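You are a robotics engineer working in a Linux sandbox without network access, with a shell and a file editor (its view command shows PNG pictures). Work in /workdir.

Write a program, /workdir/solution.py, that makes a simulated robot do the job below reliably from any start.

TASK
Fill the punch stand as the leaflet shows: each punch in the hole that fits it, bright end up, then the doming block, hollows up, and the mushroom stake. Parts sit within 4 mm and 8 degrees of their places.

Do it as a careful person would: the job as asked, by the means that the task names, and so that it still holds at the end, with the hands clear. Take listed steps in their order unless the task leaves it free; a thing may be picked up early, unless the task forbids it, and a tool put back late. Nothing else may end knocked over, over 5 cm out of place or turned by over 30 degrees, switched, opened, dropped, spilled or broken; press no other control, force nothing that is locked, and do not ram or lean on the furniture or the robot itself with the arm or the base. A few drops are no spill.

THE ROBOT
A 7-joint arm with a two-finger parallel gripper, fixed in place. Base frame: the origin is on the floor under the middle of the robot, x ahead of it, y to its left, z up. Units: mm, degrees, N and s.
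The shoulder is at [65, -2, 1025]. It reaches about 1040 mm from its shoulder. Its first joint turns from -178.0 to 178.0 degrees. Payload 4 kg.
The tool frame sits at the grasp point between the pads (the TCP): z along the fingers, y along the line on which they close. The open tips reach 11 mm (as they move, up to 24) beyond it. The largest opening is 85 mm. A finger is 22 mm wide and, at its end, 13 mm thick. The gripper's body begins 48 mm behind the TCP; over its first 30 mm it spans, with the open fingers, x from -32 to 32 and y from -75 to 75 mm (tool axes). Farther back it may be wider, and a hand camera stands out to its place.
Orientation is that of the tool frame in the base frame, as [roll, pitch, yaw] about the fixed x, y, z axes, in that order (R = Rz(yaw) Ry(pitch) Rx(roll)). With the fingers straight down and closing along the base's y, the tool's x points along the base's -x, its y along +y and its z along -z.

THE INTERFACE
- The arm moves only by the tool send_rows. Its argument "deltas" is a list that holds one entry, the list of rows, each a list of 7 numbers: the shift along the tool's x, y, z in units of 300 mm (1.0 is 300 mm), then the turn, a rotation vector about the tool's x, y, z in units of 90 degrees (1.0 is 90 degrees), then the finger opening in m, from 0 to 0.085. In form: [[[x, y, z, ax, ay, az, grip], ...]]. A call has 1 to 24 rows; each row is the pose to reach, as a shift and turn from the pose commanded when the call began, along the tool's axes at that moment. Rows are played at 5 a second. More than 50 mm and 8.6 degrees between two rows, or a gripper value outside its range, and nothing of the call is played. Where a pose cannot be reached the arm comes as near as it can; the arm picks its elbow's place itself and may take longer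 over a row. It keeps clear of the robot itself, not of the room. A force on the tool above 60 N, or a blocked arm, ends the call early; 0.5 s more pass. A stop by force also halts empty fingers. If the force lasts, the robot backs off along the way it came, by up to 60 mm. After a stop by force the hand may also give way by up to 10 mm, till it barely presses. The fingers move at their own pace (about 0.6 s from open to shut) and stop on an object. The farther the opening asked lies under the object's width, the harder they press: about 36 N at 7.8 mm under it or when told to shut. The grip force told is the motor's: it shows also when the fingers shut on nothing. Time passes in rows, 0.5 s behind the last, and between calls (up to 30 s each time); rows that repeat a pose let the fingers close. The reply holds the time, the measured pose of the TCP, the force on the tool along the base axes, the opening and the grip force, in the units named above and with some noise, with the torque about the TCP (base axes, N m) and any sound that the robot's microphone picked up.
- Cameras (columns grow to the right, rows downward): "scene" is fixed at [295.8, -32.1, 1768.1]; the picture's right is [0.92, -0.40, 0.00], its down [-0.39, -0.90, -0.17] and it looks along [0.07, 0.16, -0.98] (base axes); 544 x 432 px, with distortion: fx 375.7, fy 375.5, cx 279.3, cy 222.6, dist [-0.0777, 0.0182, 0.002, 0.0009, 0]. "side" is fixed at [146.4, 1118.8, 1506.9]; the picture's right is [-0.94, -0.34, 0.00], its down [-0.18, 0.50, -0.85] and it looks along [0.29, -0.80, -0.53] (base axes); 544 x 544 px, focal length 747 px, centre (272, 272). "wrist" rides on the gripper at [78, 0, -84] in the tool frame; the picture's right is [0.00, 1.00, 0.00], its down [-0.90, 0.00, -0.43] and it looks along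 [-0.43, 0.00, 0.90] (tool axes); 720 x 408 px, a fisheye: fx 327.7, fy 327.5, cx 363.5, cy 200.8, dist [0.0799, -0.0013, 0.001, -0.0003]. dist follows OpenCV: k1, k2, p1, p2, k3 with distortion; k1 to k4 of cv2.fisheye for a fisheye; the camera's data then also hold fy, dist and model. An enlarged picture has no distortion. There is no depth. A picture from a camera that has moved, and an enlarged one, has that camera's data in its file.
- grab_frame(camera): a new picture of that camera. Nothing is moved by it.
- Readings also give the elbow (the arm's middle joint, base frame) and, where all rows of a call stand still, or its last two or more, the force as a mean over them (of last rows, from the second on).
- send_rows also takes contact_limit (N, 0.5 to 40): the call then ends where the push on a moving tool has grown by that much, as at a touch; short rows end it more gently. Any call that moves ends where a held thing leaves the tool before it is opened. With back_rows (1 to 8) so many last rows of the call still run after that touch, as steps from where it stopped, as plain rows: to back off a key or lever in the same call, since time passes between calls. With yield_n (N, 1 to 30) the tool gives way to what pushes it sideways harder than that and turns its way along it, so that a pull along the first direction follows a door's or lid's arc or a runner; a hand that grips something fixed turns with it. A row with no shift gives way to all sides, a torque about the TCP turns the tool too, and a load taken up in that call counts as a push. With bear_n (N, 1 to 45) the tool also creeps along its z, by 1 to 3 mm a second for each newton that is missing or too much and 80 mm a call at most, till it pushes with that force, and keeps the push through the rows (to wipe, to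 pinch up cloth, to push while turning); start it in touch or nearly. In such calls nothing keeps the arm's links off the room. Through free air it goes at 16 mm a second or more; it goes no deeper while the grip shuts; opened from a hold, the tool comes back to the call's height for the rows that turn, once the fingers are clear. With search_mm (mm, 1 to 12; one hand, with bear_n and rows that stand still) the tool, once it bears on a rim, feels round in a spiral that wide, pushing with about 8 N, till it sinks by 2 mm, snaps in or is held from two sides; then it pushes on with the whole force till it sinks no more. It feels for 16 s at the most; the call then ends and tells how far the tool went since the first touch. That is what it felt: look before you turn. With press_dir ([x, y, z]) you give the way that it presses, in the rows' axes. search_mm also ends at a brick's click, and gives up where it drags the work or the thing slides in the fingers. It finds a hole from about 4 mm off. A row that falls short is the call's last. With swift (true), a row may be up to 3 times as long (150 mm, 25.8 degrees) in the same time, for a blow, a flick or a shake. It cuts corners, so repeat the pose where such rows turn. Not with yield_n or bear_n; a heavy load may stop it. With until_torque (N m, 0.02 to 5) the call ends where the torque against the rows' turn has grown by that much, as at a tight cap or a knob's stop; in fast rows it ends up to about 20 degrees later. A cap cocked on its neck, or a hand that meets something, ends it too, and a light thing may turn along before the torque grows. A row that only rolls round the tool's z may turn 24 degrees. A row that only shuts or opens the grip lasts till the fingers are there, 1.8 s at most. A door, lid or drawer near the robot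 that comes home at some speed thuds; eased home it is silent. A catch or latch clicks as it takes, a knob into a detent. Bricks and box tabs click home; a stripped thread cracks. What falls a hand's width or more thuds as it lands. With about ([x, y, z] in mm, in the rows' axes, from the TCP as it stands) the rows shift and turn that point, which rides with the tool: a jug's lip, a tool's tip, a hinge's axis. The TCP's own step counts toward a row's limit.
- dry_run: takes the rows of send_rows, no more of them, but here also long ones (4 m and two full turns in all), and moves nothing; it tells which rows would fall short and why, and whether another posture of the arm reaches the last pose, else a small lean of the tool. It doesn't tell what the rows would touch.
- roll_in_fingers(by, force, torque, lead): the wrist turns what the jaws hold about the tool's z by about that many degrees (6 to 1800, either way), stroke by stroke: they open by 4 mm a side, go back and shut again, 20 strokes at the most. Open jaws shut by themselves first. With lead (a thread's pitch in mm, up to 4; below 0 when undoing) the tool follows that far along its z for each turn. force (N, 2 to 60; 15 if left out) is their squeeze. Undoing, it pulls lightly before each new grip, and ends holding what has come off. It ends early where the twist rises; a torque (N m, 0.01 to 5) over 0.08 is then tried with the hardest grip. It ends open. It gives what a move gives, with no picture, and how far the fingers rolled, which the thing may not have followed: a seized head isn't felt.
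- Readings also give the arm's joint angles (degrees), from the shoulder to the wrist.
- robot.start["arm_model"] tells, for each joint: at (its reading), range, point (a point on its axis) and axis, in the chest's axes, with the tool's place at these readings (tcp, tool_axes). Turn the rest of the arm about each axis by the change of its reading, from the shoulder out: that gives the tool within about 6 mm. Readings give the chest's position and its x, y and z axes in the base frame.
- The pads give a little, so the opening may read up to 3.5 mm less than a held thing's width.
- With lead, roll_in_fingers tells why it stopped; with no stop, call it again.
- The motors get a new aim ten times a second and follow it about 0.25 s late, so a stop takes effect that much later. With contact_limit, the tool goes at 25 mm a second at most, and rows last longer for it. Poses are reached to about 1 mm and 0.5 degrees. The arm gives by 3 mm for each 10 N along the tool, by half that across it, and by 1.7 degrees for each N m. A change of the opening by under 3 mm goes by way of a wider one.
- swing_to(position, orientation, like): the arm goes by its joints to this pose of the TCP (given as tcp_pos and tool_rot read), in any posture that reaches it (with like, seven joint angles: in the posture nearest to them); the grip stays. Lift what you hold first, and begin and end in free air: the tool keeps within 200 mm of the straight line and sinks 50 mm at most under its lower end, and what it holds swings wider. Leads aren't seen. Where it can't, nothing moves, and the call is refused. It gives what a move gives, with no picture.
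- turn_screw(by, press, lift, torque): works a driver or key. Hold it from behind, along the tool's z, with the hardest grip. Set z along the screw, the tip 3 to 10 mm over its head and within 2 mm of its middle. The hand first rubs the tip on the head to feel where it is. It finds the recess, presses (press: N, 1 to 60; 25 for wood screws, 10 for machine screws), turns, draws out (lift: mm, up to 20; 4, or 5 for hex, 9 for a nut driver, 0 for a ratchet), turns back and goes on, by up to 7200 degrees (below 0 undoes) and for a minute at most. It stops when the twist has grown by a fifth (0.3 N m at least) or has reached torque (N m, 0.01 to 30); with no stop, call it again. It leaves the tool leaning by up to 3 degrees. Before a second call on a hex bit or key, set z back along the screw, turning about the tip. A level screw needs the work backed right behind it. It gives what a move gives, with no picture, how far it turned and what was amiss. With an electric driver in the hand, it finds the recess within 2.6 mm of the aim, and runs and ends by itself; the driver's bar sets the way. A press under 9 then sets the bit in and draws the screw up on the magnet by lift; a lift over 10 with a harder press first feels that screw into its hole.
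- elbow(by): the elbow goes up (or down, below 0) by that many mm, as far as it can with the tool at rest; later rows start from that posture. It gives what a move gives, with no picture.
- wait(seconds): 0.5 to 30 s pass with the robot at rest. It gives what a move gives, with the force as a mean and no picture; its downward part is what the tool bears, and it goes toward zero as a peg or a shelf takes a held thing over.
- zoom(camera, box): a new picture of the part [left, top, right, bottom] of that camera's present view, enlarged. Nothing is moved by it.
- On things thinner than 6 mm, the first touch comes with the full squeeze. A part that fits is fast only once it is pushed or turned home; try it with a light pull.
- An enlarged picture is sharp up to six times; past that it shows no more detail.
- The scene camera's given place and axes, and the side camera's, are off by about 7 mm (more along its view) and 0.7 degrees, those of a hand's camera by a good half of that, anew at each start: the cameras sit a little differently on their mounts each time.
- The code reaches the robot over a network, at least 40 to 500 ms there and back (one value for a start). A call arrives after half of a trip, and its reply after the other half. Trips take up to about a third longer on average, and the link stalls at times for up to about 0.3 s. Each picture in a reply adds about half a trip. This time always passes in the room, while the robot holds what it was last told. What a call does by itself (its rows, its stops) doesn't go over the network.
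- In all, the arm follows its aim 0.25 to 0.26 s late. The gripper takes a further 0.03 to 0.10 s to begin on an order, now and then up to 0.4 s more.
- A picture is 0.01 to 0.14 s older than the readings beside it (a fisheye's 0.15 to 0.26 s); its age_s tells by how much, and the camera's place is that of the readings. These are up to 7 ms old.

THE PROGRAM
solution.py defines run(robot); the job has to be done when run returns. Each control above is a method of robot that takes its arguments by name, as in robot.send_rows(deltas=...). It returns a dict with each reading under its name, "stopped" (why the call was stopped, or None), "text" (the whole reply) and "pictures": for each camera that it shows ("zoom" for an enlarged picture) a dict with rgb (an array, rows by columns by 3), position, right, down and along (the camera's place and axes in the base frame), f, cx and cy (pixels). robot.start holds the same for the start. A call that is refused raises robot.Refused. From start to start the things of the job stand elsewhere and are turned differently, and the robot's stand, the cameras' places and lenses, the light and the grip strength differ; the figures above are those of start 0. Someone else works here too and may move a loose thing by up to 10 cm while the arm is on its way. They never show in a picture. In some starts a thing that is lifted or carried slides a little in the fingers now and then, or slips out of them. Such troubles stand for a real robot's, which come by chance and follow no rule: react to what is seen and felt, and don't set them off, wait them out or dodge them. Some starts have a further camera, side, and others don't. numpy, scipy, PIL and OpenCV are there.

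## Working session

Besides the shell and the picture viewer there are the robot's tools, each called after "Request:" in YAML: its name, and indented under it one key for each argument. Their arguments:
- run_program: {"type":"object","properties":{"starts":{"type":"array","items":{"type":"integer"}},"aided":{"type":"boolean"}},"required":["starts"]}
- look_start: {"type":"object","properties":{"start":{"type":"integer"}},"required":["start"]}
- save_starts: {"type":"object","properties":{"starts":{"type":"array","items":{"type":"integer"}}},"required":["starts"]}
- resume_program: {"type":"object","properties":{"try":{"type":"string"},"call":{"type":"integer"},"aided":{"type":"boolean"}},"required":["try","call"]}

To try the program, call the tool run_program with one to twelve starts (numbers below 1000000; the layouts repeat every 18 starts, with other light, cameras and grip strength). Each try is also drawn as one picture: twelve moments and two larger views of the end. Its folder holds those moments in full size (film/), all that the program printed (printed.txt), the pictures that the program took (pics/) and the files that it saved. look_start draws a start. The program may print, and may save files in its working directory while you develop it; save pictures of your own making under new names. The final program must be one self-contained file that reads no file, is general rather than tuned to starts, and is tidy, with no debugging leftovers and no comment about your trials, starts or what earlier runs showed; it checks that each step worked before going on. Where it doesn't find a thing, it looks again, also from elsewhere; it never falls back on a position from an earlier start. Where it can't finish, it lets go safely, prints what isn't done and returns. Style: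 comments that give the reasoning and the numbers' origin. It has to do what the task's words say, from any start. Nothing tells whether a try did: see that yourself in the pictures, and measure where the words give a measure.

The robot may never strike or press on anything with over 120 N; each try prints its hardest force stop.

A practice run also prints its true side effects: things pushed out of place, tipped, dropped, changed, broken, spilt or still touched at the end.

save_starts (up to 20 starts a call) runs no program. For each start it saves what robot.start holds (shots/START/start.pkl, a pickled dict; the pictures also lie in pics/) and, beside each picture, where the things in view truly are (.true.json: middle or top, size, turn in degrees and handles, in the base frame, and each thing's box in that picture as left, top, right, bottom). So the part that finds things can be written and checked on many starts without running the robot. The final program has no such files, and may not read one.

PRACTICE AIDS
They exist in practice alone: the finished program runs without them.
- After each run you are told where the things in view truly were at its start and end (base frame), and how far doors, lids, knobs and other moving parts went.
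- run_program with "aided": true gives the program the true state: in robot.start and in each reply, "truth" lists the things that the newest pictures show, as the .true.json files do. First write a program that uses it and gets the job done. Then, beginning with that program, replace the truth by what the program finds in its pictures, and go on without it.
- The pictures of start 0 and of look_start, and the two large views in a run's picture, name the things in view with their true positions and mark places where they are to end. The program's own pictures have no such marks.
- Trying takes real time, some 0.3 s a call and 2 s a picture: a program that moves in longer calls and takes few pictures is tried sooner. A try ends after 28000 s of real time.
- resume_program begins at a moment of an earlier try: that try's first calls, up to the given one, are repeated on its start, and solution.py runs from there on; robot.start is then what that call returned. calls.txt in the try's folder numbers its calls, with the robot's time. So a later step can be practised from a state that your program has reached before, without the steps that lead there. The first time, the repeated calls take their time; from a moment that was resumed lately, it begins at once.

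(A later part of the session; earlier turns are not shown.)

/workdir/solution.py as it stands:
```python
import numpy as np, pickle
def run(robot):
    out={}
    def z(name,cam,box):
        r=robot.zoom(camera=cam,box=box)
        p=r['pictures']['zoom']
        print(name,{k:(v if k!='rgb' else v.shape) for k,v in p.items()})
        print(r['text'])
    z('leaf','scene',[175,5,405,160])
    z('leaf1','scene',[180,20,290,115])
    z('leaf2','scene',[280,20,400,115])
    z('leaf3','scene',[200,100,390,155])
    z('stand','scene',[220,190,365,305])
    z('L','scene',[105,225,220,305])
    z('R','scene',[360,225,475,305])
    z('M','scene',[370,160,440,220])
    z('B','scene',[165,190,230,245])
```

Request:
run_program:
  starts: [11]
  aided: true

```text
start 11: the program ran to its end; ended at 1 s after 9 calls; force stops 0; side effects: none; picture: runs/002_start11/film.png
truly, at the start (base frame, mm): medium doming punch middle [457.0, 577.0, 767.0], turned -90.0 degrees; narrow liner middle [445.0, 531.0, 763.0], turned 90.0 degrees; broad planisher middle [452.0, 483.0, 763.0], turned -90.0 degrees; tiny doming punch middle [453.0, 434.0, 764.0], turned -90.0 degrees; wide liner middle [452.0, 69.0, 765.0], turned -90.0 degrees; big doming punch middle [439.0, 19.0, 769.0], turned 90.0 degrees; slim planisher middle [450.0, -27.0, 762.0], turned -90.0 degrees; small doming punch middle [439.0, -76.0, 765.0], turned 90.0 degrees; doming block middle [551.0, 444.0, 758.0], turned 138.0 degrees; mushroom stake middle [597.0, 22.0, 791.0], turned -90.0 degrees; punch stand middle [477.0, 252.0, 767.0], turned -90.0 degrees
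truly, at the end (base frame, mm): medium doming punch middle [457.0, 577.0, 767.0], turned -90.0 degrees; narrow liner middle [445.0, 531.0, 763.0], turned 90.0 degrees; broad planisher middle [452.0, 483.0, 763.0], turned -90.0 degrees; tiny doming punch middle [453.0, 434.0, 764.0], turned -90.0 degrees; wide liner middle [452.0, 69.0, 765.0], turned -90.0 degrees; big doming punch middle [439.0, 19.0, 769.0], turned 90.0 degrees; slim planisher middle [450.0, -27.0, 762.0], turned -90.0 degrees; small doming punch middle [439.0, -76.0, 765.0], turned 90.0 degrees; doming block middle [551.0, 444.0, 758.0], turned 138.0 degrees; mushroom stake middle [597.0, 22.0, 791.0], turned -90.0 degrees; punch stand middle [477.0, 252.0, 767.0], turned -90.0 degrees
.32 times; it has an f, cx and cy of its own
leaf1 {'position': array([ 138. ,  280.3, 1731.2]), 'right': array([-0.0141, -0.9999,  0.    ]), 'down': array([-0.9228,  0.013 , -0.3852]), 'along': array([ 0.3851, -0.0054, -0.9228]), 'f': 2241.9, 'cx': 472.0, 'cy': 914.1, 'age_s': 0.095, 'rgb': (435, 544, 3)}
4.43 times; it has an f, cx and cy of its own
leaf2 {'position': array([ 138. ,  280.3, 1731.2]), 'right': array([-0.0141, -0.9999,  0.    ]), 'down': array([-0.9228,  0.013 , -0.3852]), 'along': array([ 0.3851, -0.0054, -0.9228]), 'f': 2238.0, 'cx': -0.7, 'cy': 913.2, 'age_s': 0.109, 'rgb': (435, 544, 3)}
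4.42 times; it has an f, cx and cy of its own
leaf3 {'position': array([ 138. ,  280.3, 1731.2]), 'right': array([-0.0141, -0.9999,  0.    ]), 'down': array([-0.9228,  0.013 , -0.3852]), 'along': array([ 0.3851, -0.0054, -0.9228]), 'f': 1437.0, 'cx': 226.9, 'cy': 489.5, 'age_s': 0.089, 'rgb': (435, 544, 3)}
2.84 times; it has an f, cx and cy of its own
stand {'position': array([ 138. ,  280.3, 1731.2]), 'right': array([-0.0141, -0.9999,  0.    ]), 'down': array([-0.9228,  0.013 , -0.3852]), 'along': array([ 0.3851, -0.0054, -0.9228]), 'f': 1893.7, 'cx': 222.2, 'cy': 124.1, 'age_s': 0.102, 'rgb': (435, 544, 3)}
3.74 times; it has an f, cx and cy of its own
L {'position': array([ 138. ,  280.3, 1731.2]), 'right': array([-0.0141, -0.9999,  0.    ]), 'down': array([-0.9228,  0.013 , -0.3852]), 'along': array([ 0.3851, -0.0054, -0.9228]), 'f': 2353.8, 'cx': 819.9, 'cy': 18.6, 'age_s': 0.115, 'rgb': (435, 544, 3)}
4.65 times; it has an f, cx and cy of its own
R {'position': array([ 138. ,  280.3, 1731.2]), 'right': array([-0.0141, -0.9999,  0.    ]), 'down': array([-0.9228,  0.013 , -0.3852]), 'along': array([ 0.3851, -0.0054, -0.9228]), 'f': 2350.4, 'cx': -375.4, 'cy': 19.1, 'age_s': 0.095, 'rgb': (435, 544, 3)}
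4.64 times; it has an f, cx and cy of its own
M {'position': array([ 138. ,  280.3, 1731.2]), 'right': array([-0.0141, -0.9999,  0.    ]), 'down': array([-0.9228,  0.013 , -0.3852]), 'along': array([ 0.3851, -0.0054, -0.9228]), 'f': 3632.8, 'cx': -635.8, 'cy': 454.2, 'age_s': 0.109, 'rgb': (435, 544, 3)}
7.18 times; it has an f, cx and cy of its own
B {'position': array([ 138. ,  280.3, 1731.2]), 'right': array([-0.0141, -0.9999,  0.    ]), 'down': array([-0.9228,  0.013 , -0.3852]), 'along': array([ 0.3851, -0.0054, -0.9228]), 'f': 3988.8, 'cx': 919.3, 'cy': 258.5, 'age_s': 0.088, 'rgb': (435, 544, 3)}
7.88 times; it has an f, cx and cy of its own
```

```bash
cd /workdir; ls -R runs/002_start11; cat runs/002_start11/calls.txt; python3 -c "
import cv2,numpy as np,glob
f=sorted(glob.glob('runs/002_start11/pics/*zoom*.png'))
im=[cv2.imread(x) for x in f]
print(f)
cv2.imwrite('v/a.png',cv2.resize(np.vstack([np.hstack(im[1:3]),np.hstack([im[3],im[0]])]),None,fx=1.6,fy=1.6,interpolation=cv2.INTER_CUBIC))
cv2.imwrite('v/b.png',np.vstack([np.hstack(im[4:7]),np.hstack([im[7],im[8],im[8]])]))
"
```

```text
runs/002_start11:
calls.txt
film
film.png
pics
printed.txt
solution.py

runs/002_start11/film:
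00_0s.png
01_0s.png
02_0s.png
03_0s.png
04_0s.png
05_0s.png
06_1s.png
07_1s.png
08_1s.png
09_1s.png
10_1s.png
11_1s.png

runs/002_start11/pics:
000_scene.json
000_scene.png
000_side.json
000_side.png
000_wrist.json
000_wrist.png
001_zoom.json
001_zoom.png
002_zoom.json
002_zoom.png
003_zoom.json
003_zoom.png
004_zoom.json
004_zoom.png
005_zoom.json
005_zoom.png
006_zoom.json
006_zoom.png
007_zoom.json
007_zoom.png
008_zoom.json
008_zoom.png
009_zoom.json
009_zoom.png
1 0.1 s zoom
2 0.1 s zoom
3 0.2 s zoom
4 0.3 s zoom
5 0.4 s zoom
6 0.5 s zoom
7 0.5 s zoom
8 0.6 s zoom
9 0.7 s zoom
['runs/002_start11/pics/001_zoom.png', 'runs/002_start11/pics/002_zoom.png', 'runs/002_start11/pics/003_zoom.png', 'runs/002_start11/pics/004_zoom.png', 'runs/002_start11/pics/005_zoom.png', 'runs/002_start11/pics/006_zoom.png', 'runs/002_start11/pics/007_zoom.png', 'runs/002_start11/pics/008_zoom.png', 'runs/002_start11/pics/009_zoom.png']
```

View /workdir/v/a.png

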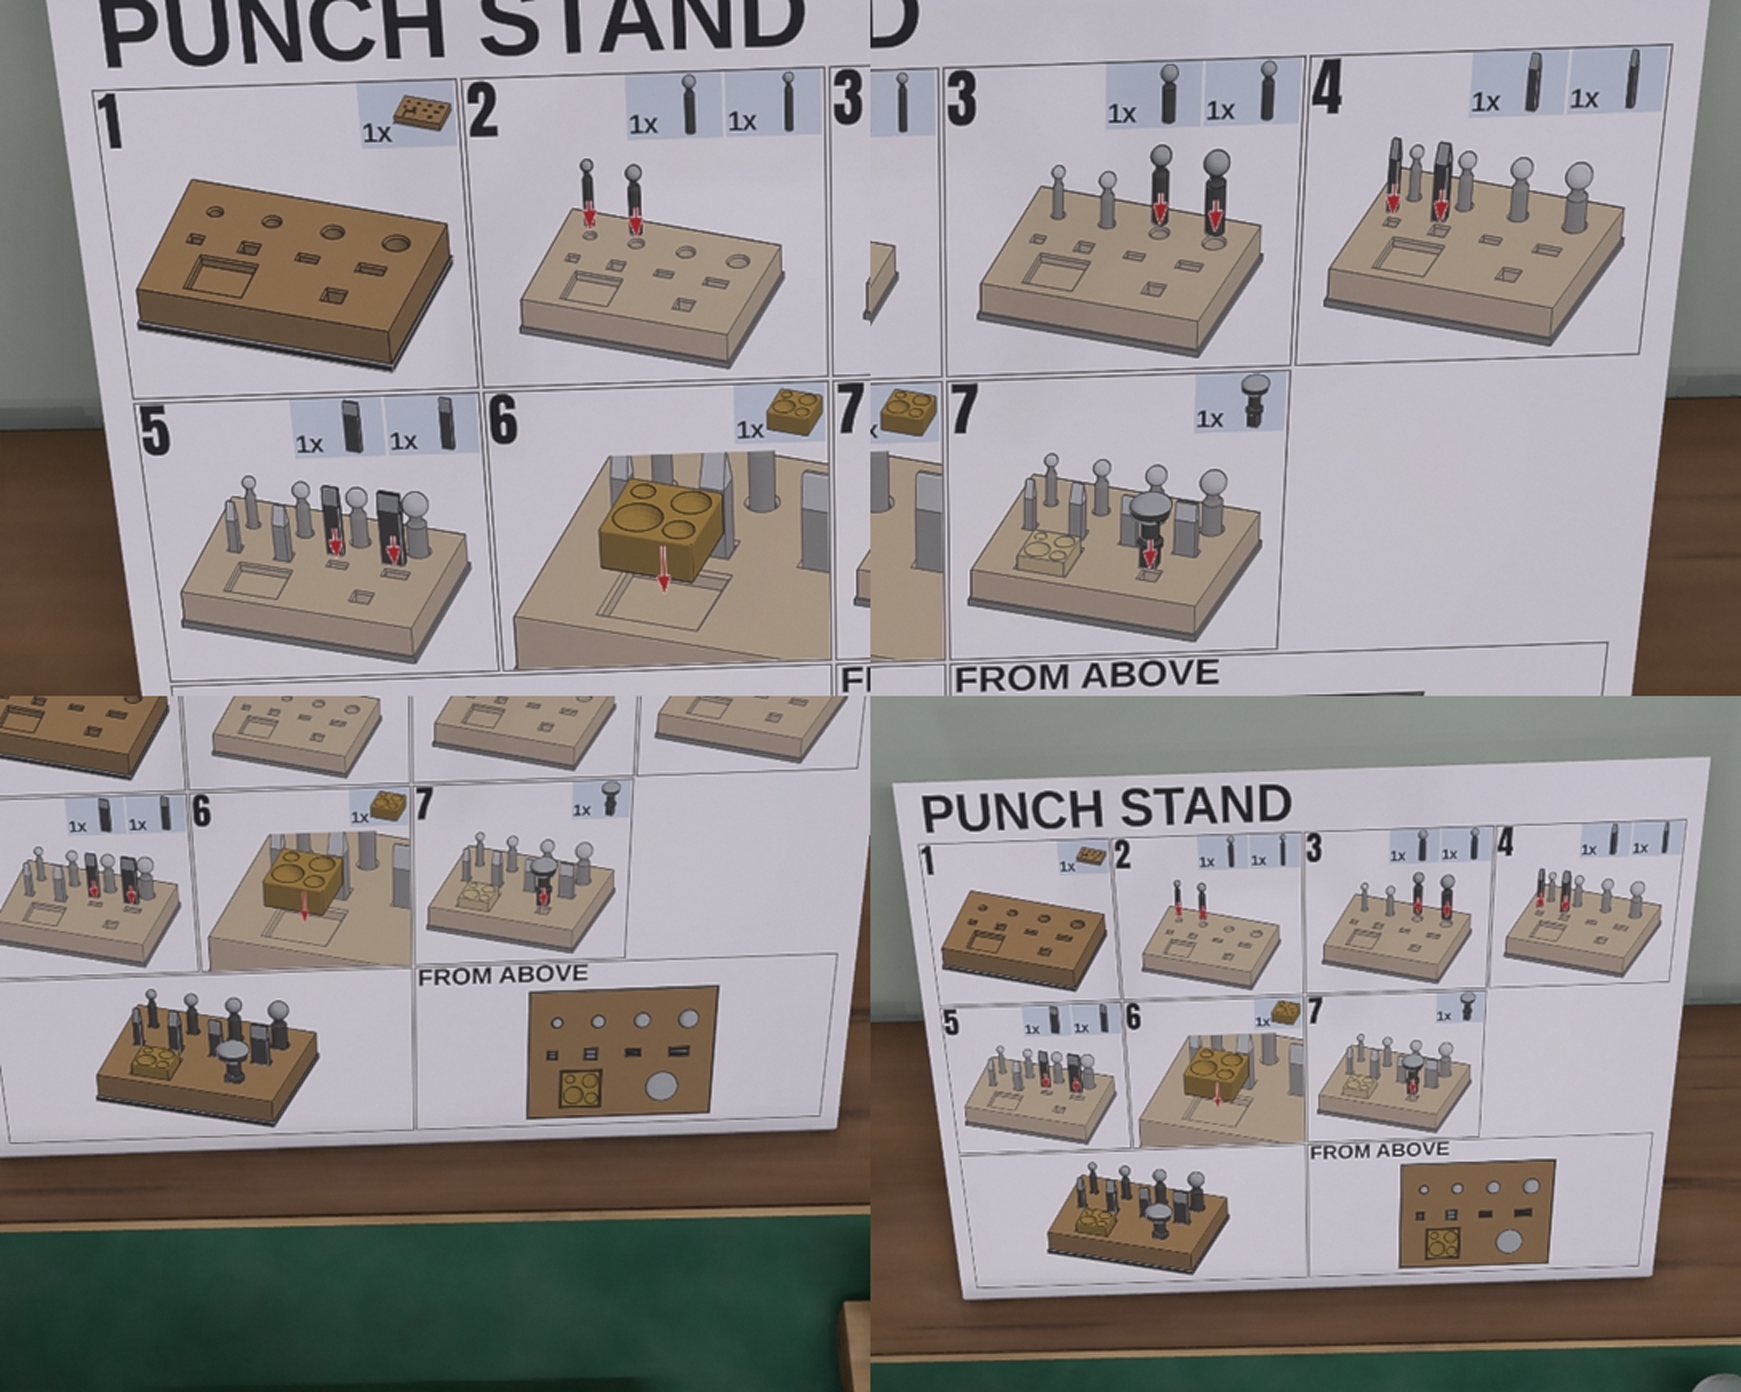

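View /workdir/v/b.png

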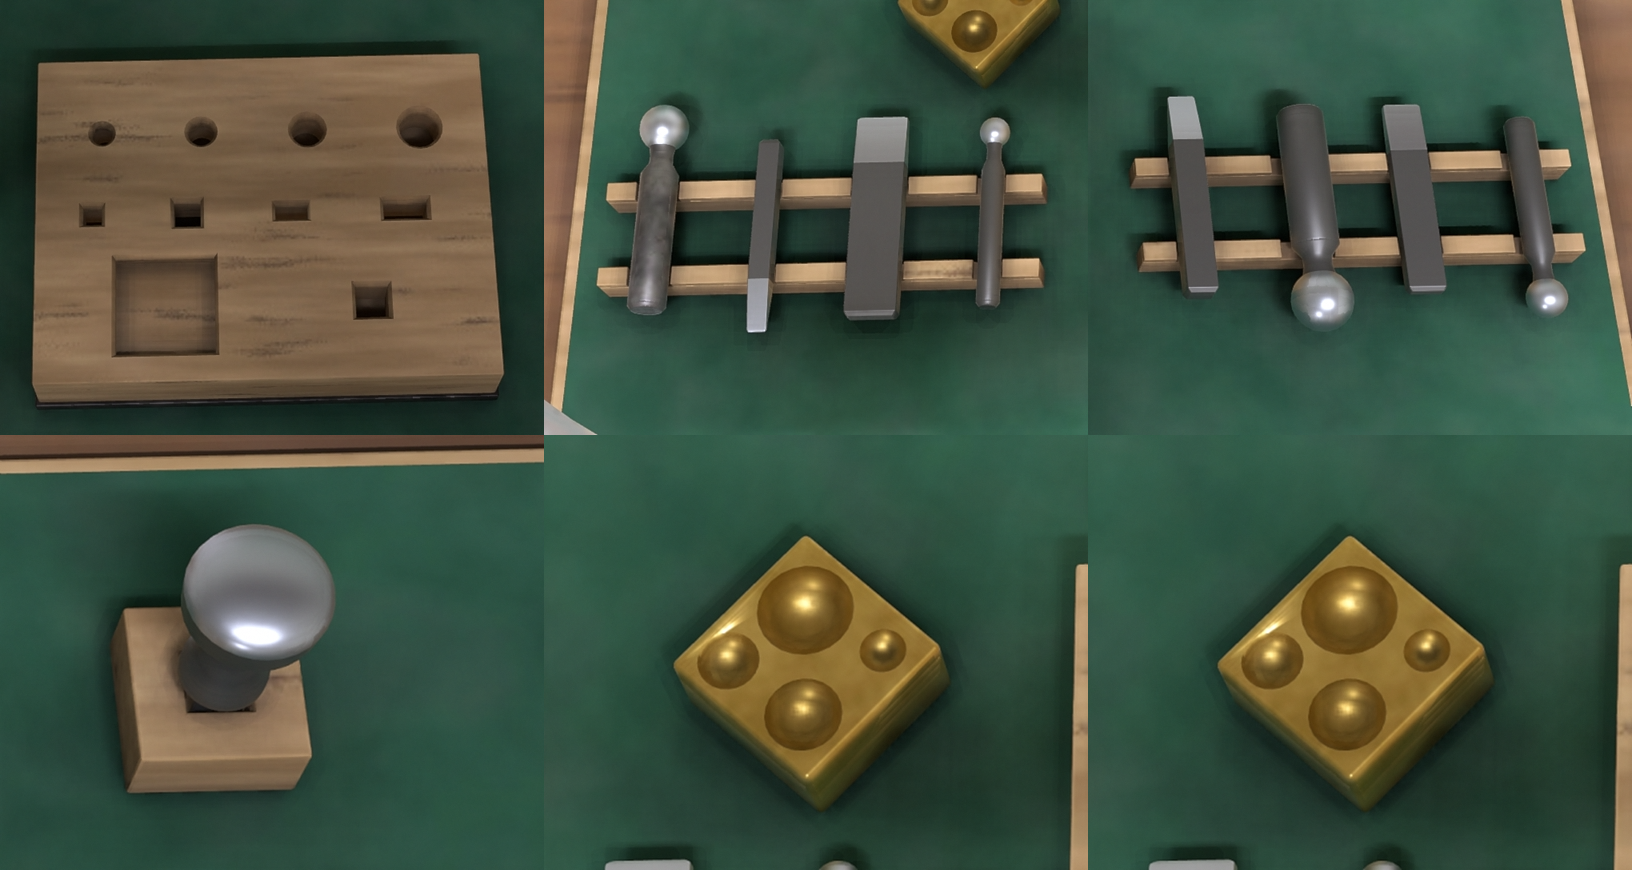

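```bash
cd /workdir; mkdir -p dev; cat > dev/base.py <<'EOF'
import numpy as np, pickle, time
from scipy.spatial.transform import Rotation as Rot
def rpy(v): return Rot.from_euler('xyz',v,degrees=True).as_matrix()
def to_rpy(R): return Rot.from_matrix(R).as_euler('xyz',degrees=True)
DOWN=np.diag([-1.,1,-1])
def Rz(a): return rpy([0,0,a])
def Ry(a): return rpy([0,a,0])
def Rx(a): return rpy([a,0,0])
class Arm:
    def __init__(s,robot):
        s.r=robot; s.last=robot.start
        s.p=np.array(s.last['tcp_pos'],float); s.R=rpy(s.last['tool_rot']); s.g=0.085; s.log=[]
    def keep(s,name,r):
        s.log.append((name,r)); 
    def dump(s):
        pickle.dump(s.log,open('log.pkl','wb'))
    def move(s,p,R=None,g=None,step=40,hold=1,**kw):
        R=s.R if R is None else R; g=s.g if g is None else g
        d=s.R.T@(np.array(p,float)-s.p); w=Rot.from_matrix(s.R.T@R).as_rotvec(degrees=True)
        n=int(max(1,np.ceil(np.linalg.norm(d)/step),np.ceil(np.linalg.norm(w)/8)))
        if n>22:
            s.move((s.p+np.array(p))/2,s.R@Rot.from_rotvec(w/2,degrees=True).as_matrix(),g,step,0,**kw)
            return s.move(p,R,g,step,hold,**kw)
        rows=[[*map(float,d*k/n/300),*map(float,w*k/n/90),g] for k in list(range(1,n+1))+[n]*hold]
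        t=time.time()
        r=s.r.send_rows(deltas=[rows],**kw)
        s.p=np.array(p,float); s.R=R; s.g=g; s.last=r
        print('move',np.round(p,1),np.round(to_rpy(R),1),'->',r['tcp_pos'],r['tool_rot'],r['joint angles'],r['force'],r['gripper_width'],r['stopped'],list(r['pictures']),round(time.time()-t,1))
        return r
    def swing(s,p,R,like=None):
        kw={} if like is None else {'like':[float(x) for x in like]}
        r=s.r.swing_to(position=[float(x) for x in p],orientation=[float(x) for x in to_rpy(R)],**kw)
        s.p=np.array(p,float); s.R=R; s.last=r
        print('swing',np.round(p,1),np.round(to_rpy(R),1),'->',r['tcp_pos'],r['tool_rot'],r['joint angles'],r['stopped'],r['t'])
        return r
    def zoom(s,name,cam,box):
        r=s.r.zoom(camera=cam,box=[int(b) for b in box]); r['at']={k:v for k,v in s.last.items() if k!='pictures'}; s.keep(name,r); return r
    def grab(s,name,cam):
        r=s.r.grab_frame(camera=cam); r['at']={k:v for k,v in s.last.items() if k!='pictures'}; s.keep(name,r); return r
def pin(c,P):
    d=np.array(P,float)-c['position']
    return np.array([c['cx']+c['f']*(d@c['right'])/(d@c['along']),c['cy']+c['f']*(d@c['down'])/(d@c['along'])])
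EOF
cat dev/base.py > solution.py; cat >> solution.py <<'EOF'
def run(robot):
    a=Arm(robot)
    side=robot.start['pictures']['side']
    S=np.array([477,252,790.])
    r=a.move(S+[0,0,150]); print(r['text']); print(r.keys()); a.keep('m0',r)
    def hand(name):
        c=pin(side,a.p+a.R@[0,0,-100]); a.zoom(name,'side',[c[0]-130,c[1]-130,c[0]+130,c[1]+130])
    hand('h0')
    r=a.zoom('z0','wrist',[240,60,480,300]); print(r['text'],r.keys())
    r=a.grab('g0','wrist'); print(r['text'],r.keys())
    for yaw in (60,120,-60,-120):
        r=a.swing(S+[0,0,150],Rz(yaw)@DOWN); print(r['text'])
        hand('h%d'%yaw)
        a.zoom('z%d'%yaw,'wrist',[240,60,480,300])
    a.swing(S+[0,0,150],DOWN)
    a.move(a.p,g=0.02,hold=4); hand('hc'); a.grab('gc','wrist')
    a.dump()
EOF
```

```text
(no output)
```

Request:
run_program:
  starts: [11]

```text
start 11: the program ran to its end; ended at 40 s after 20 calls; force stops 0; side effects: none; picture: runs/003_start11/film.png
truly, at the start (base frame, mm): medium doming punch middle [457.0, 577.0, 767.0], turned -90.0 degrees; narrow liner middle [445.0, 531.0, 763.0], turned 90.0 degrees; broad planisher middle [452.0, 483.0, 763.0], turned -90.0 degrees; tiny doming punch middle [453.0, 434.0, 764.0], turned -90.0 degrees; wide liner middle [452.0, 69.0, 765.0], turned -90.0 degrees; big doming punch middle [439.0, 19.0, 769.0], turned 90.0 degrees; slim planisher middle [450.0, -27.0, 762.0], turned -90.0 degrees; small doming punch middle [439.0, -76.0, 765.0], turned 90.0 degrees; doming block middle [551.0, 444.0, 758.0], turned 138.0 degrees; mushroom stake middle [597.0, 22.0, 791.0], turned -90.0 degrees; punch stand middle [477.0, 252.0, 767.0], turned -90.0 degrees
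truly, at the end (base frame, mm): medium doming punch middle [457.0, 577.0, 767.0], turned -90.0 degrees; narrow liner middle [445.0, 531.0, 763.0], turned 90.0 degrees; broad planisher middle [452.0, 483.0, 763.0], turned -90.0 degrees; tiny doming punch middle [453.0, 434.0, 764.0], turned -90.0 degrees; wide liner middle [452.0, 69.0, 765.0], turned -90.0 degrees; big doming punch middle [439.0, 19.0, 769.0], turned 90.0 degrees; slim planisher middle [450.0, -27.0, 762.0], turned -90.0 degrees; small doming punch middle [439.0, -76.0, 765.0], turned 90.0 degrees; doming block middle [551.0, 444.0, 758.0], turned 138.0 degrees; mushroom stake middle [597.0, 22.0, 791.0], turned -90.0 degrees; punch stand middle [477.0, 252.0, 767.0], turned -90.0 degrees; green work board middle [502.0, 252.0, 749.0], turned -90.0 degrees; leaflet middle [828.0, 244.0, 863.0], turned -89.0 degrees
n', 'chest axes', 'pictures'])
2.75 times; it has an f, cx and cy of its own dict_keys(['stopped', 'text', '2.75 times; it has an f, cx and cy of its own', 'pictures', 'at'])
taken dict_keys(['stopped', 'text', 'taken', 'pictures', 'at'])
swing [477. 252. 940.] [-180.    0. -120.] -> [477.0, 252.0, 940.0] [179.9, -0.1, -120.0] [62.6, 36.7, 53.0, 88.5, -30.5, 70.4, -124.5] None 17.5
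t: 17.5
tcp_pos: [477.0, 252.0, 940.0]
tool_rot: [179.9, -0.1, -120.0]
force: [0.2, -0.5, -0.3]
ft_torque: [0.01, -0.03, -0.02]
gripper_width: 85.1
gripper_force: 0.1
joint angles: [62.6, 36.7, 53.0, 88.5, -30.5, 70.4, -124.5]
elbow: [186.8, 220.3, 1360.8]
chest position: [0.1, 0.0, 1024.9]
chest axes: [[1.0, 0.0, 0.0], [0.0, 1.0, 0.0], [0.0, 0.0, 1.0]]
swing [477. 252. 940.] [180.   0. -60.] -> [476.9, 252.0, 939.9] [180.0, 0.1, -60.1] [38.1, 29.4, 11.1, 87.7, -6.2, 63.4, -85.7] None 20.4
t: 20.4
tcp_pos: [476.9, 252.0, 939.9]
tool_rot: [180.0, 0.1, -60.1]
force: [0.2, 0.3, 0.5]
ft_torque: [0.01, 0.0, 0.0]
gripper_width: 85.1
gripper_force: 0.1
joint angles: [38.1, 29.4, 11.1, 87.7, -6.2, 63.4, -85.7]
elbow: [228.6, 127.2, 1390.2]
chest position: [0.1, 0.0, 1024.9]
chest axes: [[1.0, 0.0, 0.0], [0.0, 1.0, 0.0], [0.0, 0.0, 1.0]]
swing [477. 252. 940.] [180.   0. 120.] -> [476.8, 251.7, 940.5] [-179.9, 0.0, 120.1] [3.3, 37.7, -47.3, 86.2, 28.8, 68.9, 65.0] None 28.8
t: 28.8
tcp_pos: [476.8, 251.7, 940.5]
tool_rot: [-179.9, 0.0, 120.1]
force: [-0.2, 0.7, -0.9]
ft_torque: [0.0, 0.01, -0.02]
gripper_width: 85.1
gripper_force: 0.2
joint angles: [3.3, 37.7, -47.3, 86.2, 28.8, 68.9, 65.0]
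elbow: [314.3, 8.7, 1361.3]
chest position: [0.1, 0.0, 1024.9]
chest axes: [[1.0, 0.0, 0.0], [0.0, 1.0, 0.0], [0.0, 0.0, 1.0]]
swing [477. 252. 940.] [180.   0.  60.] -> [476.8, 251.8, 939.9] [179.8, 0.2, 60.1] [23.0, 30.3, -12.7, 87.0, 7.4, 63.6, 22.7] None 31.9
t: 31.9
tcp_pos: [476.8, 251.8, 939.9]
tool_rot: [179.8, 0.2, 60.1]
force: [0.4, 0.4, -0.8]
ft_torque: [0.03, 0.01, 0.0]
gripper_width: 85.1
gripper_force: 0.0
joint angles: [23.0, 30.3, -12.7, 87.0, 7.4, 63.6, 22.7]
elbow: [252.6, 78.9, 1389.3]
chest position: [0.1, 0.0, 1024.9]
chest axes: [[1.0, 0.0, 0.0], [0.0, 1.0, 0.0], [0.0, 0.0, 1.0]]
swing [477. 252. 940.] [180.   0. 180.] -> [477.1, 252.2, 939.8] [-179.8, 0.2, 179.8] [-1.5, 42.5, -59.0, 86.1, 37.6, 72.8, 117.6] None 37.5
move [477. 252. 940.] [180.   0. 180.] -> [477.0, 252.2, 939.9] [-179.8, 0.2, 179.8] [-1.5, 42.4, -59.0, 86.1, 37.5, 72.8, 117.6] [0.4, -0.1, 0.0] 19.4 None [] 0.8
```

```bash
cd /workdir; ls runs/003_start11 runs/003_start11/pics; head -30 runs/003_start11/printed.txt; python3 -c "
import cv2,numpy as np,pickle
L=dict(pickle.load(open('runs/003_start11/log.pkl','rb')))
def im(n): return list(L[n]['pictures'].values())[0]['rgb'][...,::-1]
cv2.imwrite('v/a.png',np.vstack([np.hstack([im('h0'),im('h60'),im('h120')]),np.hstack([im('h-60'),im('h-120'),im('hc')])]))
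cv2.imwrite('v/b.png',np.vstack([np.hstack([im('z0'),im('z60')]),np.hstack([im('g0'),im('gc')])]))
for n in ['z0','g0']:
  print({k:v for k,v in list(L[n]['pictures'].values())[0].items() if k!='rgb'},im(n).shape)
"
```

```text
runs/003_start11:
calls.txt
film
film.png
log.pkl
pics
printed.txt
solution.py

runs/003_start11/pics:
000_scene.json
000_scene.png
000_side.json
000_side.png
000_wrist.json
000_wrist.png
002_zoom.json
002_zoom.png
003_zoom.json
003_zoom.png
004_wrist.json
004_wrist.png
007_zoom.json
007_zoom.png
008_zoom.json
008_zoom.png
010_zoom.json
010_zoom.png
011_zoom.json
011_zoom.png
014_zoom.json
014_zoom.png
015_zoom.json
015_zoom.png
017_zoom.json
017_zoom.png
018_zoom.json
018_zoom.png
022_zoom.json
022_zoom.png
023_wrist.json
023_wrist.png
move [477. 252. 940.] [-180.    0. -180.] -> [477.7, 251.6, 938.4] [-180.0, -0.1, -180.0] [35.7, 29.5, 7.5, 87.6, -4.2, 63.2, 152.7] [-0.2, -0.1, 0.0] 85.1 None [] 0.9
t: 2.6
tcp_pos: [477.7, 251.6, 938.4]
tool_rot: [-180.0, -0.1, -180.0]
force: [-0.2, -0.1, 0.0]
ft_torque: [0.02, 0.0, 0.01]
gripper_width: 85.1
gripper_force: 0.1
joint angles: [35.7, 29.5, 7.5, 87.6, -4.2, 63.2, 152.7]
elbow: [234.5, 117.0, 1388.1]
joints allow a turn about the tool's z of: [360.0, -80.0]
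chest position: [0.1, 0.0, 1024.9]
chest axes: [[1.0, -0.0001, 0.0], [0.0001, 1.0, 0.0], [0.0, 0.0, 1.0]]
dict_keys(['stopped', 'text', 't', 'tcp_pos', 'tool_rot', 'force', 'ft_torque', 'gripper_width', 'gripper_force', 'joint angles', 'elbow', "joints allow a turn about the tool's z of", 'chest position', 'chest axes', 'pictures'])
2.75 times; it has an f, cx and cy of its own dict_keys(['stopped', 'text', '2.75 times; it has an f, cx and cy of its own', 'pictures', 'at'])
taken dict_keys(['stopped', 'text', 'taken', 'pictures', 'at'])
swing [477. 252. 940.] [-180.    0. -120.] -> [477.0, 252.0, 940.0] [179.9, -0.1, -120.0] [62.6, 36.7, 53.0, 88.5, -30.5, 70.4, -124.5] None 17.5
t: 17.5
tcp_pos: [477.0, 252.0, 940.0]
tool_rot: [179.9, -0.1, -120.0]
force: [0.2, -0.5, -0.3]
ft_torque: [0.01, -0.03, -0.02]
gripper_width: 85.1
gripper_force: 0.1
joint angles: [62.6, 36.7, 53.0, 88.5, -30.5, 70.4, -124.5]
elbow: [186.8, 220.3, 1360.8]
chest position: [0.1, 0.0, 1024.9]
chest axes: [[1.0, 0.0, 0.0], [0.0, 1.0, 0.0], [0.0, 0.0, 1.0]]
swing [477. 252. 940.] [180.   0. -60.] -> [476.9, 252.0, 939.9] [180.0, 0.1, -60.1] [38.1, 29.4, 11.1, 87.7, -6.2, 63.4, -85.7] None 20.4
t: 20.4
{'position': array([ 400.6,  252.1, 1023. ]), 'right': array([-6.e-04,  1.e+00,  3.e-04]), 'down': array([9.029e-01, 4.000e-04, 4.299e-01]), 'along': array([ 4.299e-01,  5.000e-04, -9.029e-01]), 'f': 902.3, 'cx': 371.2, 'cy': 426.2, 'age_s': 0.203} (720, 720, 3)
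{'position': array([ 400.5,  252.2, 1022.9]), 'right': array([-8.e-04,  1.e+00,  1.e-04]), 'down': array([9.028e-01, 6.000e-04, 4.301e-01]), 'along': array([ 4.301e-01,  4.000e-04, -9.028e-01]), 'f': 327.7, 'cx': 363.5, 'cy': 200.8, 'fy': 327.5, 'dist': array([ 0.0799, -0.0013,  0.001 , -0.0003]), 'model': 'fisheye', 'age_s': 0.203} (408, 720, 3)
```

View /workdir/v/a.png

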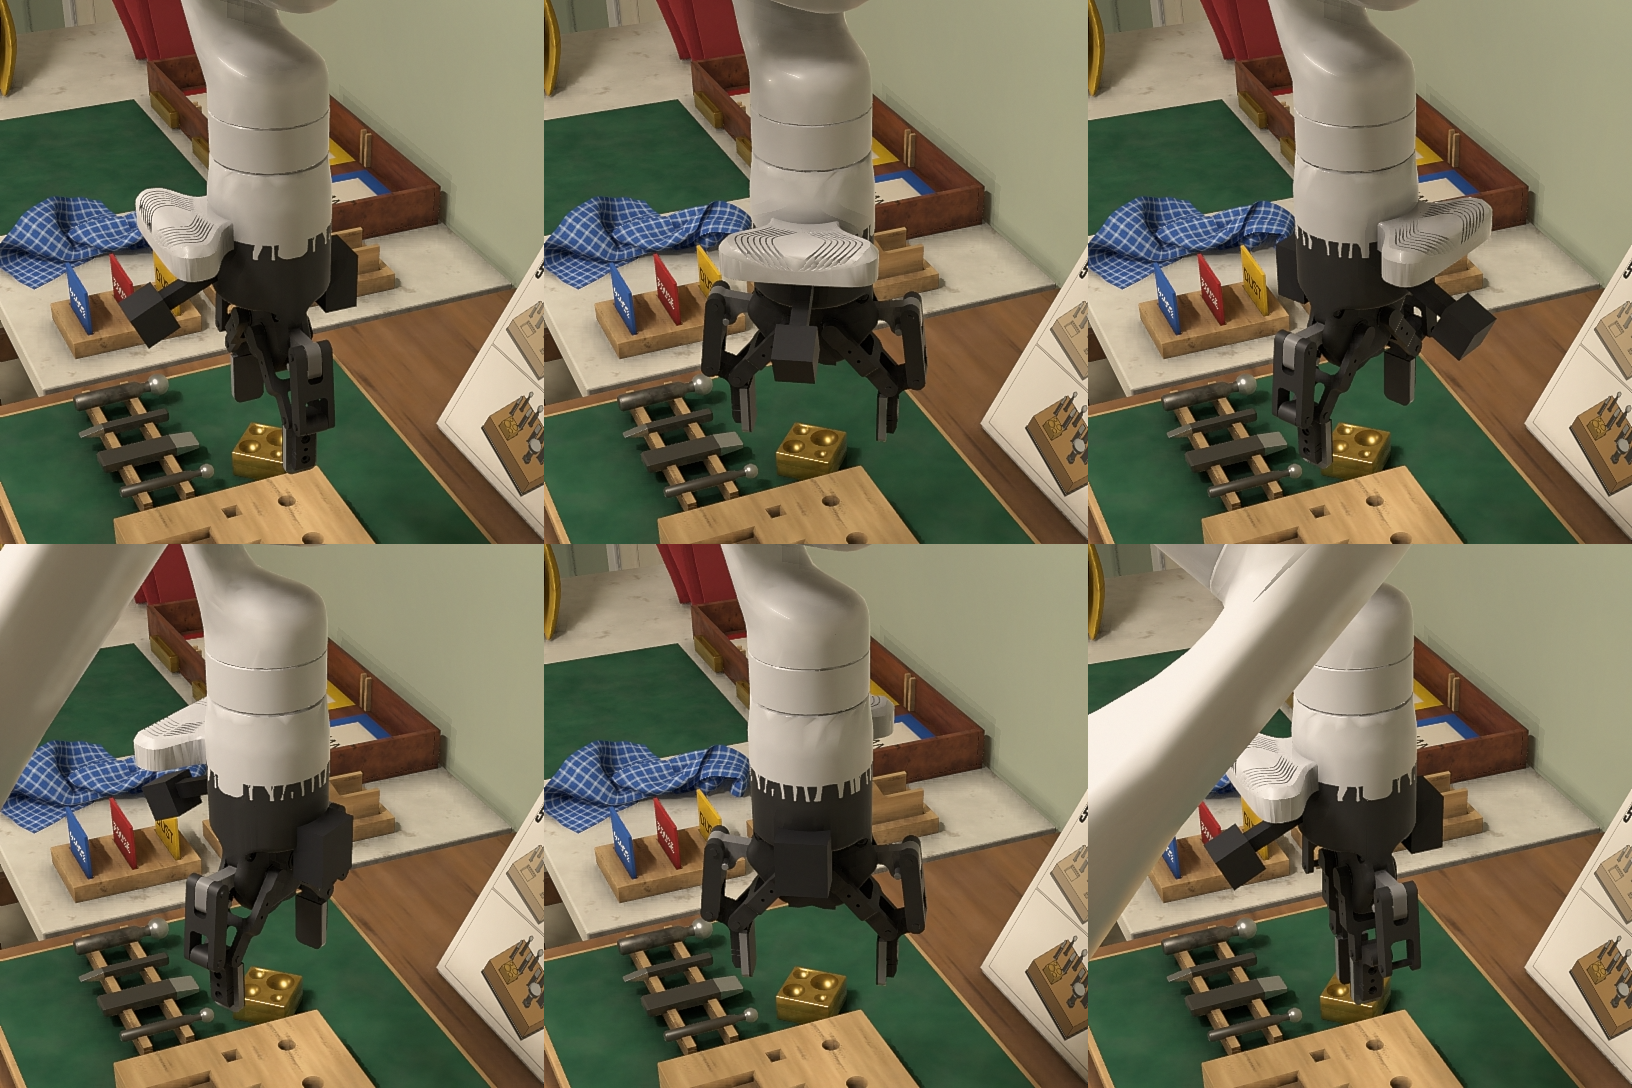

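View /workdir/v/b.png

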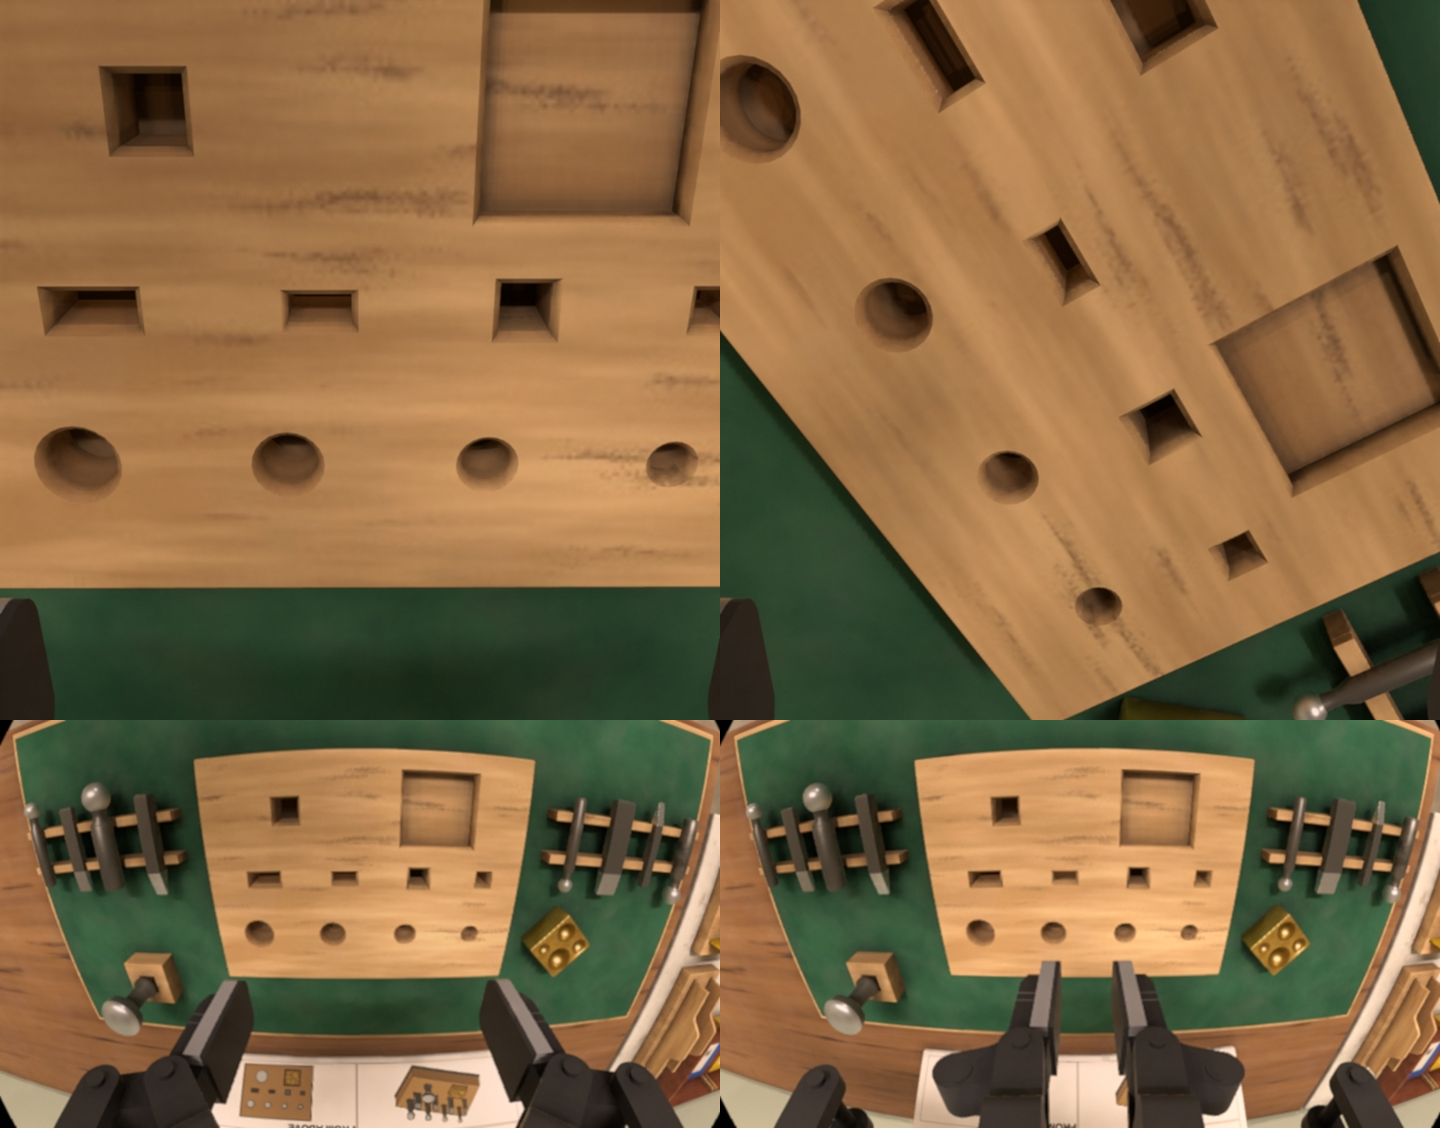

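```bash
cd /workdir; cat >> dev/base.py <<'EOF'
CAM=np.array([77.,0,-84.2]); CAX=np.array([[0,1,0],[-0.903,0,-0.43],[-0.43,0,0.903]])
def fish(P_tool):
    d=CAX@(np.array(P_tool)-CAM); r=np.hypot(d[0],d[1]); th=np.arctan2(r,d[2]); td=th*(1+0.0799*th**2)
    return np.array([363.5,200.8])+327.6*td*d[:2]/max(r,1e-9)
def view(a,name,P,dist,yaw,pitch,half,off=0):
    # camera looks at P from dist; pitch 0 = camera axis vertical
    R=Rz(yaw)@Ry(25.45+pitch)@DOWN
    al=R@CAX[2]; c=np.array(P,float)-dist*al; p=c-R@CAM
    try: a.swing(p,R)
    except a.r.Refused as e:
        print('refused',name,e); return
    a.r.wait(seconds=0.5)
    h=327.6*half/dist*0.95; u=fish(R.T@(np.array(P)-p))
    a.zoom(name,'wrist',[u[0]-h,max(0,u[1]-h),u[0]+h,min(408,u[1]+h)])
EOF
cat dev/base.py > solution.py; cat >> solution.py <<'EOF'
def run(robot):
    a=Arm(robot)
    S=np.array([477,252,790.])
    a.move(S+[0,0,170])
    for i,(yaw,pitch,dist) in enumerate([(0,0,280),(0,-30,260),(90,-10,260),(90,-40,260),(180,-10,260),(180,-40,260),(-90,-10,260),(-90,-40,260),(-40,-20,350)]):
        view(a,'S%d'%i,S,dist,yaw,pitch,140)
    for n,P in (('La',[450,553,765]),('Lb',[450,458,765]),('Ra',[447,44,765]),('Rb',[447,-52,765])):
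        for i,(yaw,pitch,dist) in enumerate([(0,0,210),(0,-45,190),(90,-45,190),(-90,-45,190)]):
            view(a,n+str(i),P,dist,yaw,pitch,62)
    for i,(yaw,pitch,dist) in enumerate([(0,0,220),(0,-45,220),(-90,-55,220),(90,-55,240)]):
        view(a,'M%d'%i,[597,22,795],dist,yaw,pitch,58)
    for i,(yaw,pitch,dist) in enumerate([(0,0,220),(0,-45,220),(90,-45,220)]):
        view(a,'B%d'%i,[551,444,765],dist,yaw,pitch,45)
    for i,b in enumerate([[310,108,364,148],[215,75,290,115],[335,25,395,72],[265,70,340,112]]):
        pass
    a.swing([250,450,1030],DOWN)
    for i,b in enumerate([[305,105,365,150],[225,70,290,115],[335,25,395,72],[265,70,340,112],[215,108,275,152]]):
        a.zoom('F%d'%i,'scene',b)
    a.dump()
EOF
python3 -c "
exec(open('dev/base.py').read())
R=Ry(25.45)@DOWN; print(R@CAX[2])"
```

```text
[ 2.32951249e-04  0.00000000e+00 -1.00015446e+00]
```

Request:
run_program:
  starts: [11]

```text
start 11: the program ran to its end; ended at 218 s after 97 calls; force stops 0; side effects: none; picture: runs/004_start11/film.png
truly, at the start (base frame, mm): medium doming punch middle [457.0, 577.0, 767.0], turned -90.0 degrees; narrow liner middle [445.0, 531.0, 763.0], turned 90.0 degrees; broad planisher middle [452.0, 483.0, 763.0], turned -90.0 degrees; tiny doming punch middle [453.0, 434.0, 764.0], turned -90.0 degrees; wide liner middle [452.0, 69.0, 765.0], turned -90.0 degrees; big doming punch middle [439.0, 19.0, 769.0], turned 90.0 degrees; slim planisher middle [450.0, -27.0, 762.0], turned -90.0 degrees; small doming punch middle [439.0, -76.0, 765.0], turned 90.0 degrees; doming block middle [551.0, 444.0, 758.0], turned 138.0 degrees; mushroom stake middle [597.0, 22.0, 791.0], turned -90.0 degrees; punch stand middle [477.0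, 252.0, 767.0], turned -90.0 degrees
truly, at the end (base frame, mm): medium doming punch middle [457.0, 577.0, 767.0], turned -90.0 degrees; narrow liner middle [445.0, 531.0, 763.0], turned 90.0 degrees; broad planisher middle [452.0, 483.0, 763.0], turned -90.0 degrees; tiny doming punch middle [453.0, 434.0, 764.0], turned -90.0 degrees; wide liner middle [452.0, 69.0, 765.0], turned -90.0 degrees; big doming punch middle [439.0, 19.0, 769.0], turned 90.0 degrees; slim planisher middle [449.0, -27.0, 762.0], turned -90.0 degrees; small doming punch middle [439.0, -76.0, 765.0], turned 90.0 degrees; doming block middle [551.0, 444.0, 758.0], turned 138.0 degrees; mushroom stake middle [597.0, 22.0, 791.0], turned -90.0 degrees; punch stand middle [477.0, 252.0, 767.0], turned -90.0 degrees; green work board middle [502.0, 252.0, 749.0], turned -90.0 degrees
19.8, -89.9] [58.3, 42.6, 31.2, 92.9, -51.8, 48.8, -90.8] None 95.7
swing [450.  491.7 845.8] [-180.    19.6   90. ] -> [450.4, 492.1, 845.8] [179.9, 19.7, 90.0] [58.1, 71.4, 8.1, 22.5, 3.9, 102.4, 35.9] None 104.0
swing [480.3  44.  865.9] [180.  -25.4 180. ] -> [480.0, 44.1, 866.5] [179.9, -25.7, -179.9] [-23.1, 59.2, -58.6, 78.2, 35.0, 90.9, 143.5] None 111.3
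swing [413.3  44.  845.8] [180.   19.6 180. ] -> [413.4, 44.0, 845.8] [179.9, 19.6, 179.8] [-35.4, 31.8, -60.9, 137.3, 83.7, 33.1, 86.9] None 116.1
swing [447.   10.3 845.8] [180.   19.6 -90. ] -> [447.0, 9.9, 845.8] [-180.0, 19.4, -90.1] [3.4, 31.1, 23.8, 114.0, -40.4, 51.5, -42.4] None 124.5
swing [447.   77.7 845.8] [-180.    19.6   90. ] -> [447.2, 77.8, 845.7] [-179.8, 19.5, 89.9] [10.3, 34.9, -21.1, 106.8, 35.4, 56.3, 36.8] None 130.2
swing [480.3 -52.  865.9] [180.  -25.4 180. ] -> [480.1, -51.8, 865.9] [179.9, -25.5, -180.0] [-32.6, 58.4, -57.1, 78.3, 37.7, 92.3, 153.3] None 138.0
swing [413.3 -52.  845.8] [180.   19.6 180. ] -> [413.7, -52.1, 845.8] [-179.9, 19.6, -180.0] [-61.5, 38.8, -70.9, 137.0, 84.3, 35.6, 106.7] None 142.7
swing [447.  -85.7 845.8] [180.   19.6 -90. ] -> [446.7, -85.5, 845.6] [-179.9, 19.6, -90.2] [-19.0, 32.9, 10.4, 107.6, -28.9, 53.3, -41.7] None 152.1
swing [447.  -18.3 845.8] [-180.    19.6   90. ] -> [447.2, -18.3, 846.2] [180.0, 19.5, 89.7] [-7.1, 33.1, -27.2, 112.7, 43.2, 52.7, 41.2] None 158.1
swing [630.3  22.  905.9] [180.  -25.4 180. ] -> [630.5, 22.0, 905.8] [-179.6, -25.3, 179.6] [-4.2, 70.7, -40.9, 21.7, 33.7, 117.4, 168.6] None 166.5
swing [542.1  22.  897. ] [180.   19.6 180. ] -> [542.3, 21.7, 897.7] [-179.7, 19.3, -180.0] [-31.7, 31.7, -50.0, 111.9, 50.1, 36.4, 131.6] None 172.4
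swing [597.   93.8 885.9] [180.   29.5  90. ] -> [596.4, 93.8, 886.2] [-179.8, 29.5, 90.3] [29.9, 48.3, 10.7, 70.4, 19.9, 74.4, 60.9] None 177.8
swing [597.  -66.1 897.4] [-180.    29.5  -90. ] -> [597.4, -66.3, 897.8] [-179.9, 29.7, -89.9] [-11.0, 47.2, 22.1, 72.8, -42.3, 82.1, -47.8] None 185.2
refused B0 it found no way there; nothing moved
swing [496.1 444.  867. ] [180.   19.6 180. ] -> [495.5, 443.9, 866.5] [179.9, 19.4, 179.9] [38.0, 47.2, -28.1, 78.5, 45.8, 55.2, 97.8] None 194.5
swing [551.  389.1 867. ] [180.   19.6 -90. ] -> [551.1, 389.1, 867.3] [179.9, 19.6, -90.1] [44.6, 47.0, 27.6, 76.6, -45.0, 59.0, -92.7] None 205.9
swing [ 250  450 1030] [180.   0. 180.] -> [250.3, 449.9, 1030.1] [-179.8, -0.2, -180.0] [42.6, 31.6, -42.4, 75.1, 20.7, 81.4, 96.2] None 217.2
```

```bash
cd /workdir; grep refused runs/004_start11/printed.txt; cat > dev/mont.py <<'EOF'
import cv2,numpy as np,pickle,sys
def mont(ims,cols,size=None,names=None):
    h=max(i.shape[0] for i in ims); w=max(i.shape[1] for i in ims)
    out=[]
    for k,i in enumerate(ims):
        c=np.zeros((h,w,3),np.uint8); c[:i.shape[0],:i.shape[1]]=i
        if size: c=cv2.resize(c,(size,size*h//w),interpolation=cv2.INTER_AREA)
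        if names: cv2.putText(c,str(names[k]),(4,16),0,0.55,(0,255,255),1)
        out.append(c)
    while len(out)%cols: out.append(np.zeros_like(out[0]))
    return np.vstack([np.hstack(out[i:i+cols]) for i in range(0,len(out),cols)])
if __name__=='__main__':
    L=dict(pickle.load(open(sys.argv[1],'rb')))
    names=[n for n in sys.argv[5:] if n in L]
    cv2.imwrite(sys.argv[2],mont([list(L[n]['pictures'].values())[0]['rgb'][...,::-1] for n in names],int(sys.argv[3]),int(sys.argv[4]),names))
EOF
python3 dev/mont.py runs/004_start11/log.pkl v/a.png 4 420 La0 La1 La2 La3 Lb0 Lb1 Lb2 Lb3 Ra0 Ra1 Ra2 Ra3 Rb0 Rb1 Rb2 Rb3
python3 dev/mont.py runs/004_start11/log.pkl v/b.png 4 420 M0 M1 M2 M3 B1 B2 S0 S3 F0 F1 F2 F3
```

```text
refused La0 it found no way there; nothing moved
refused La3 it found no way there; nothing moved
refused B0 it found no way there; nothing moved
```

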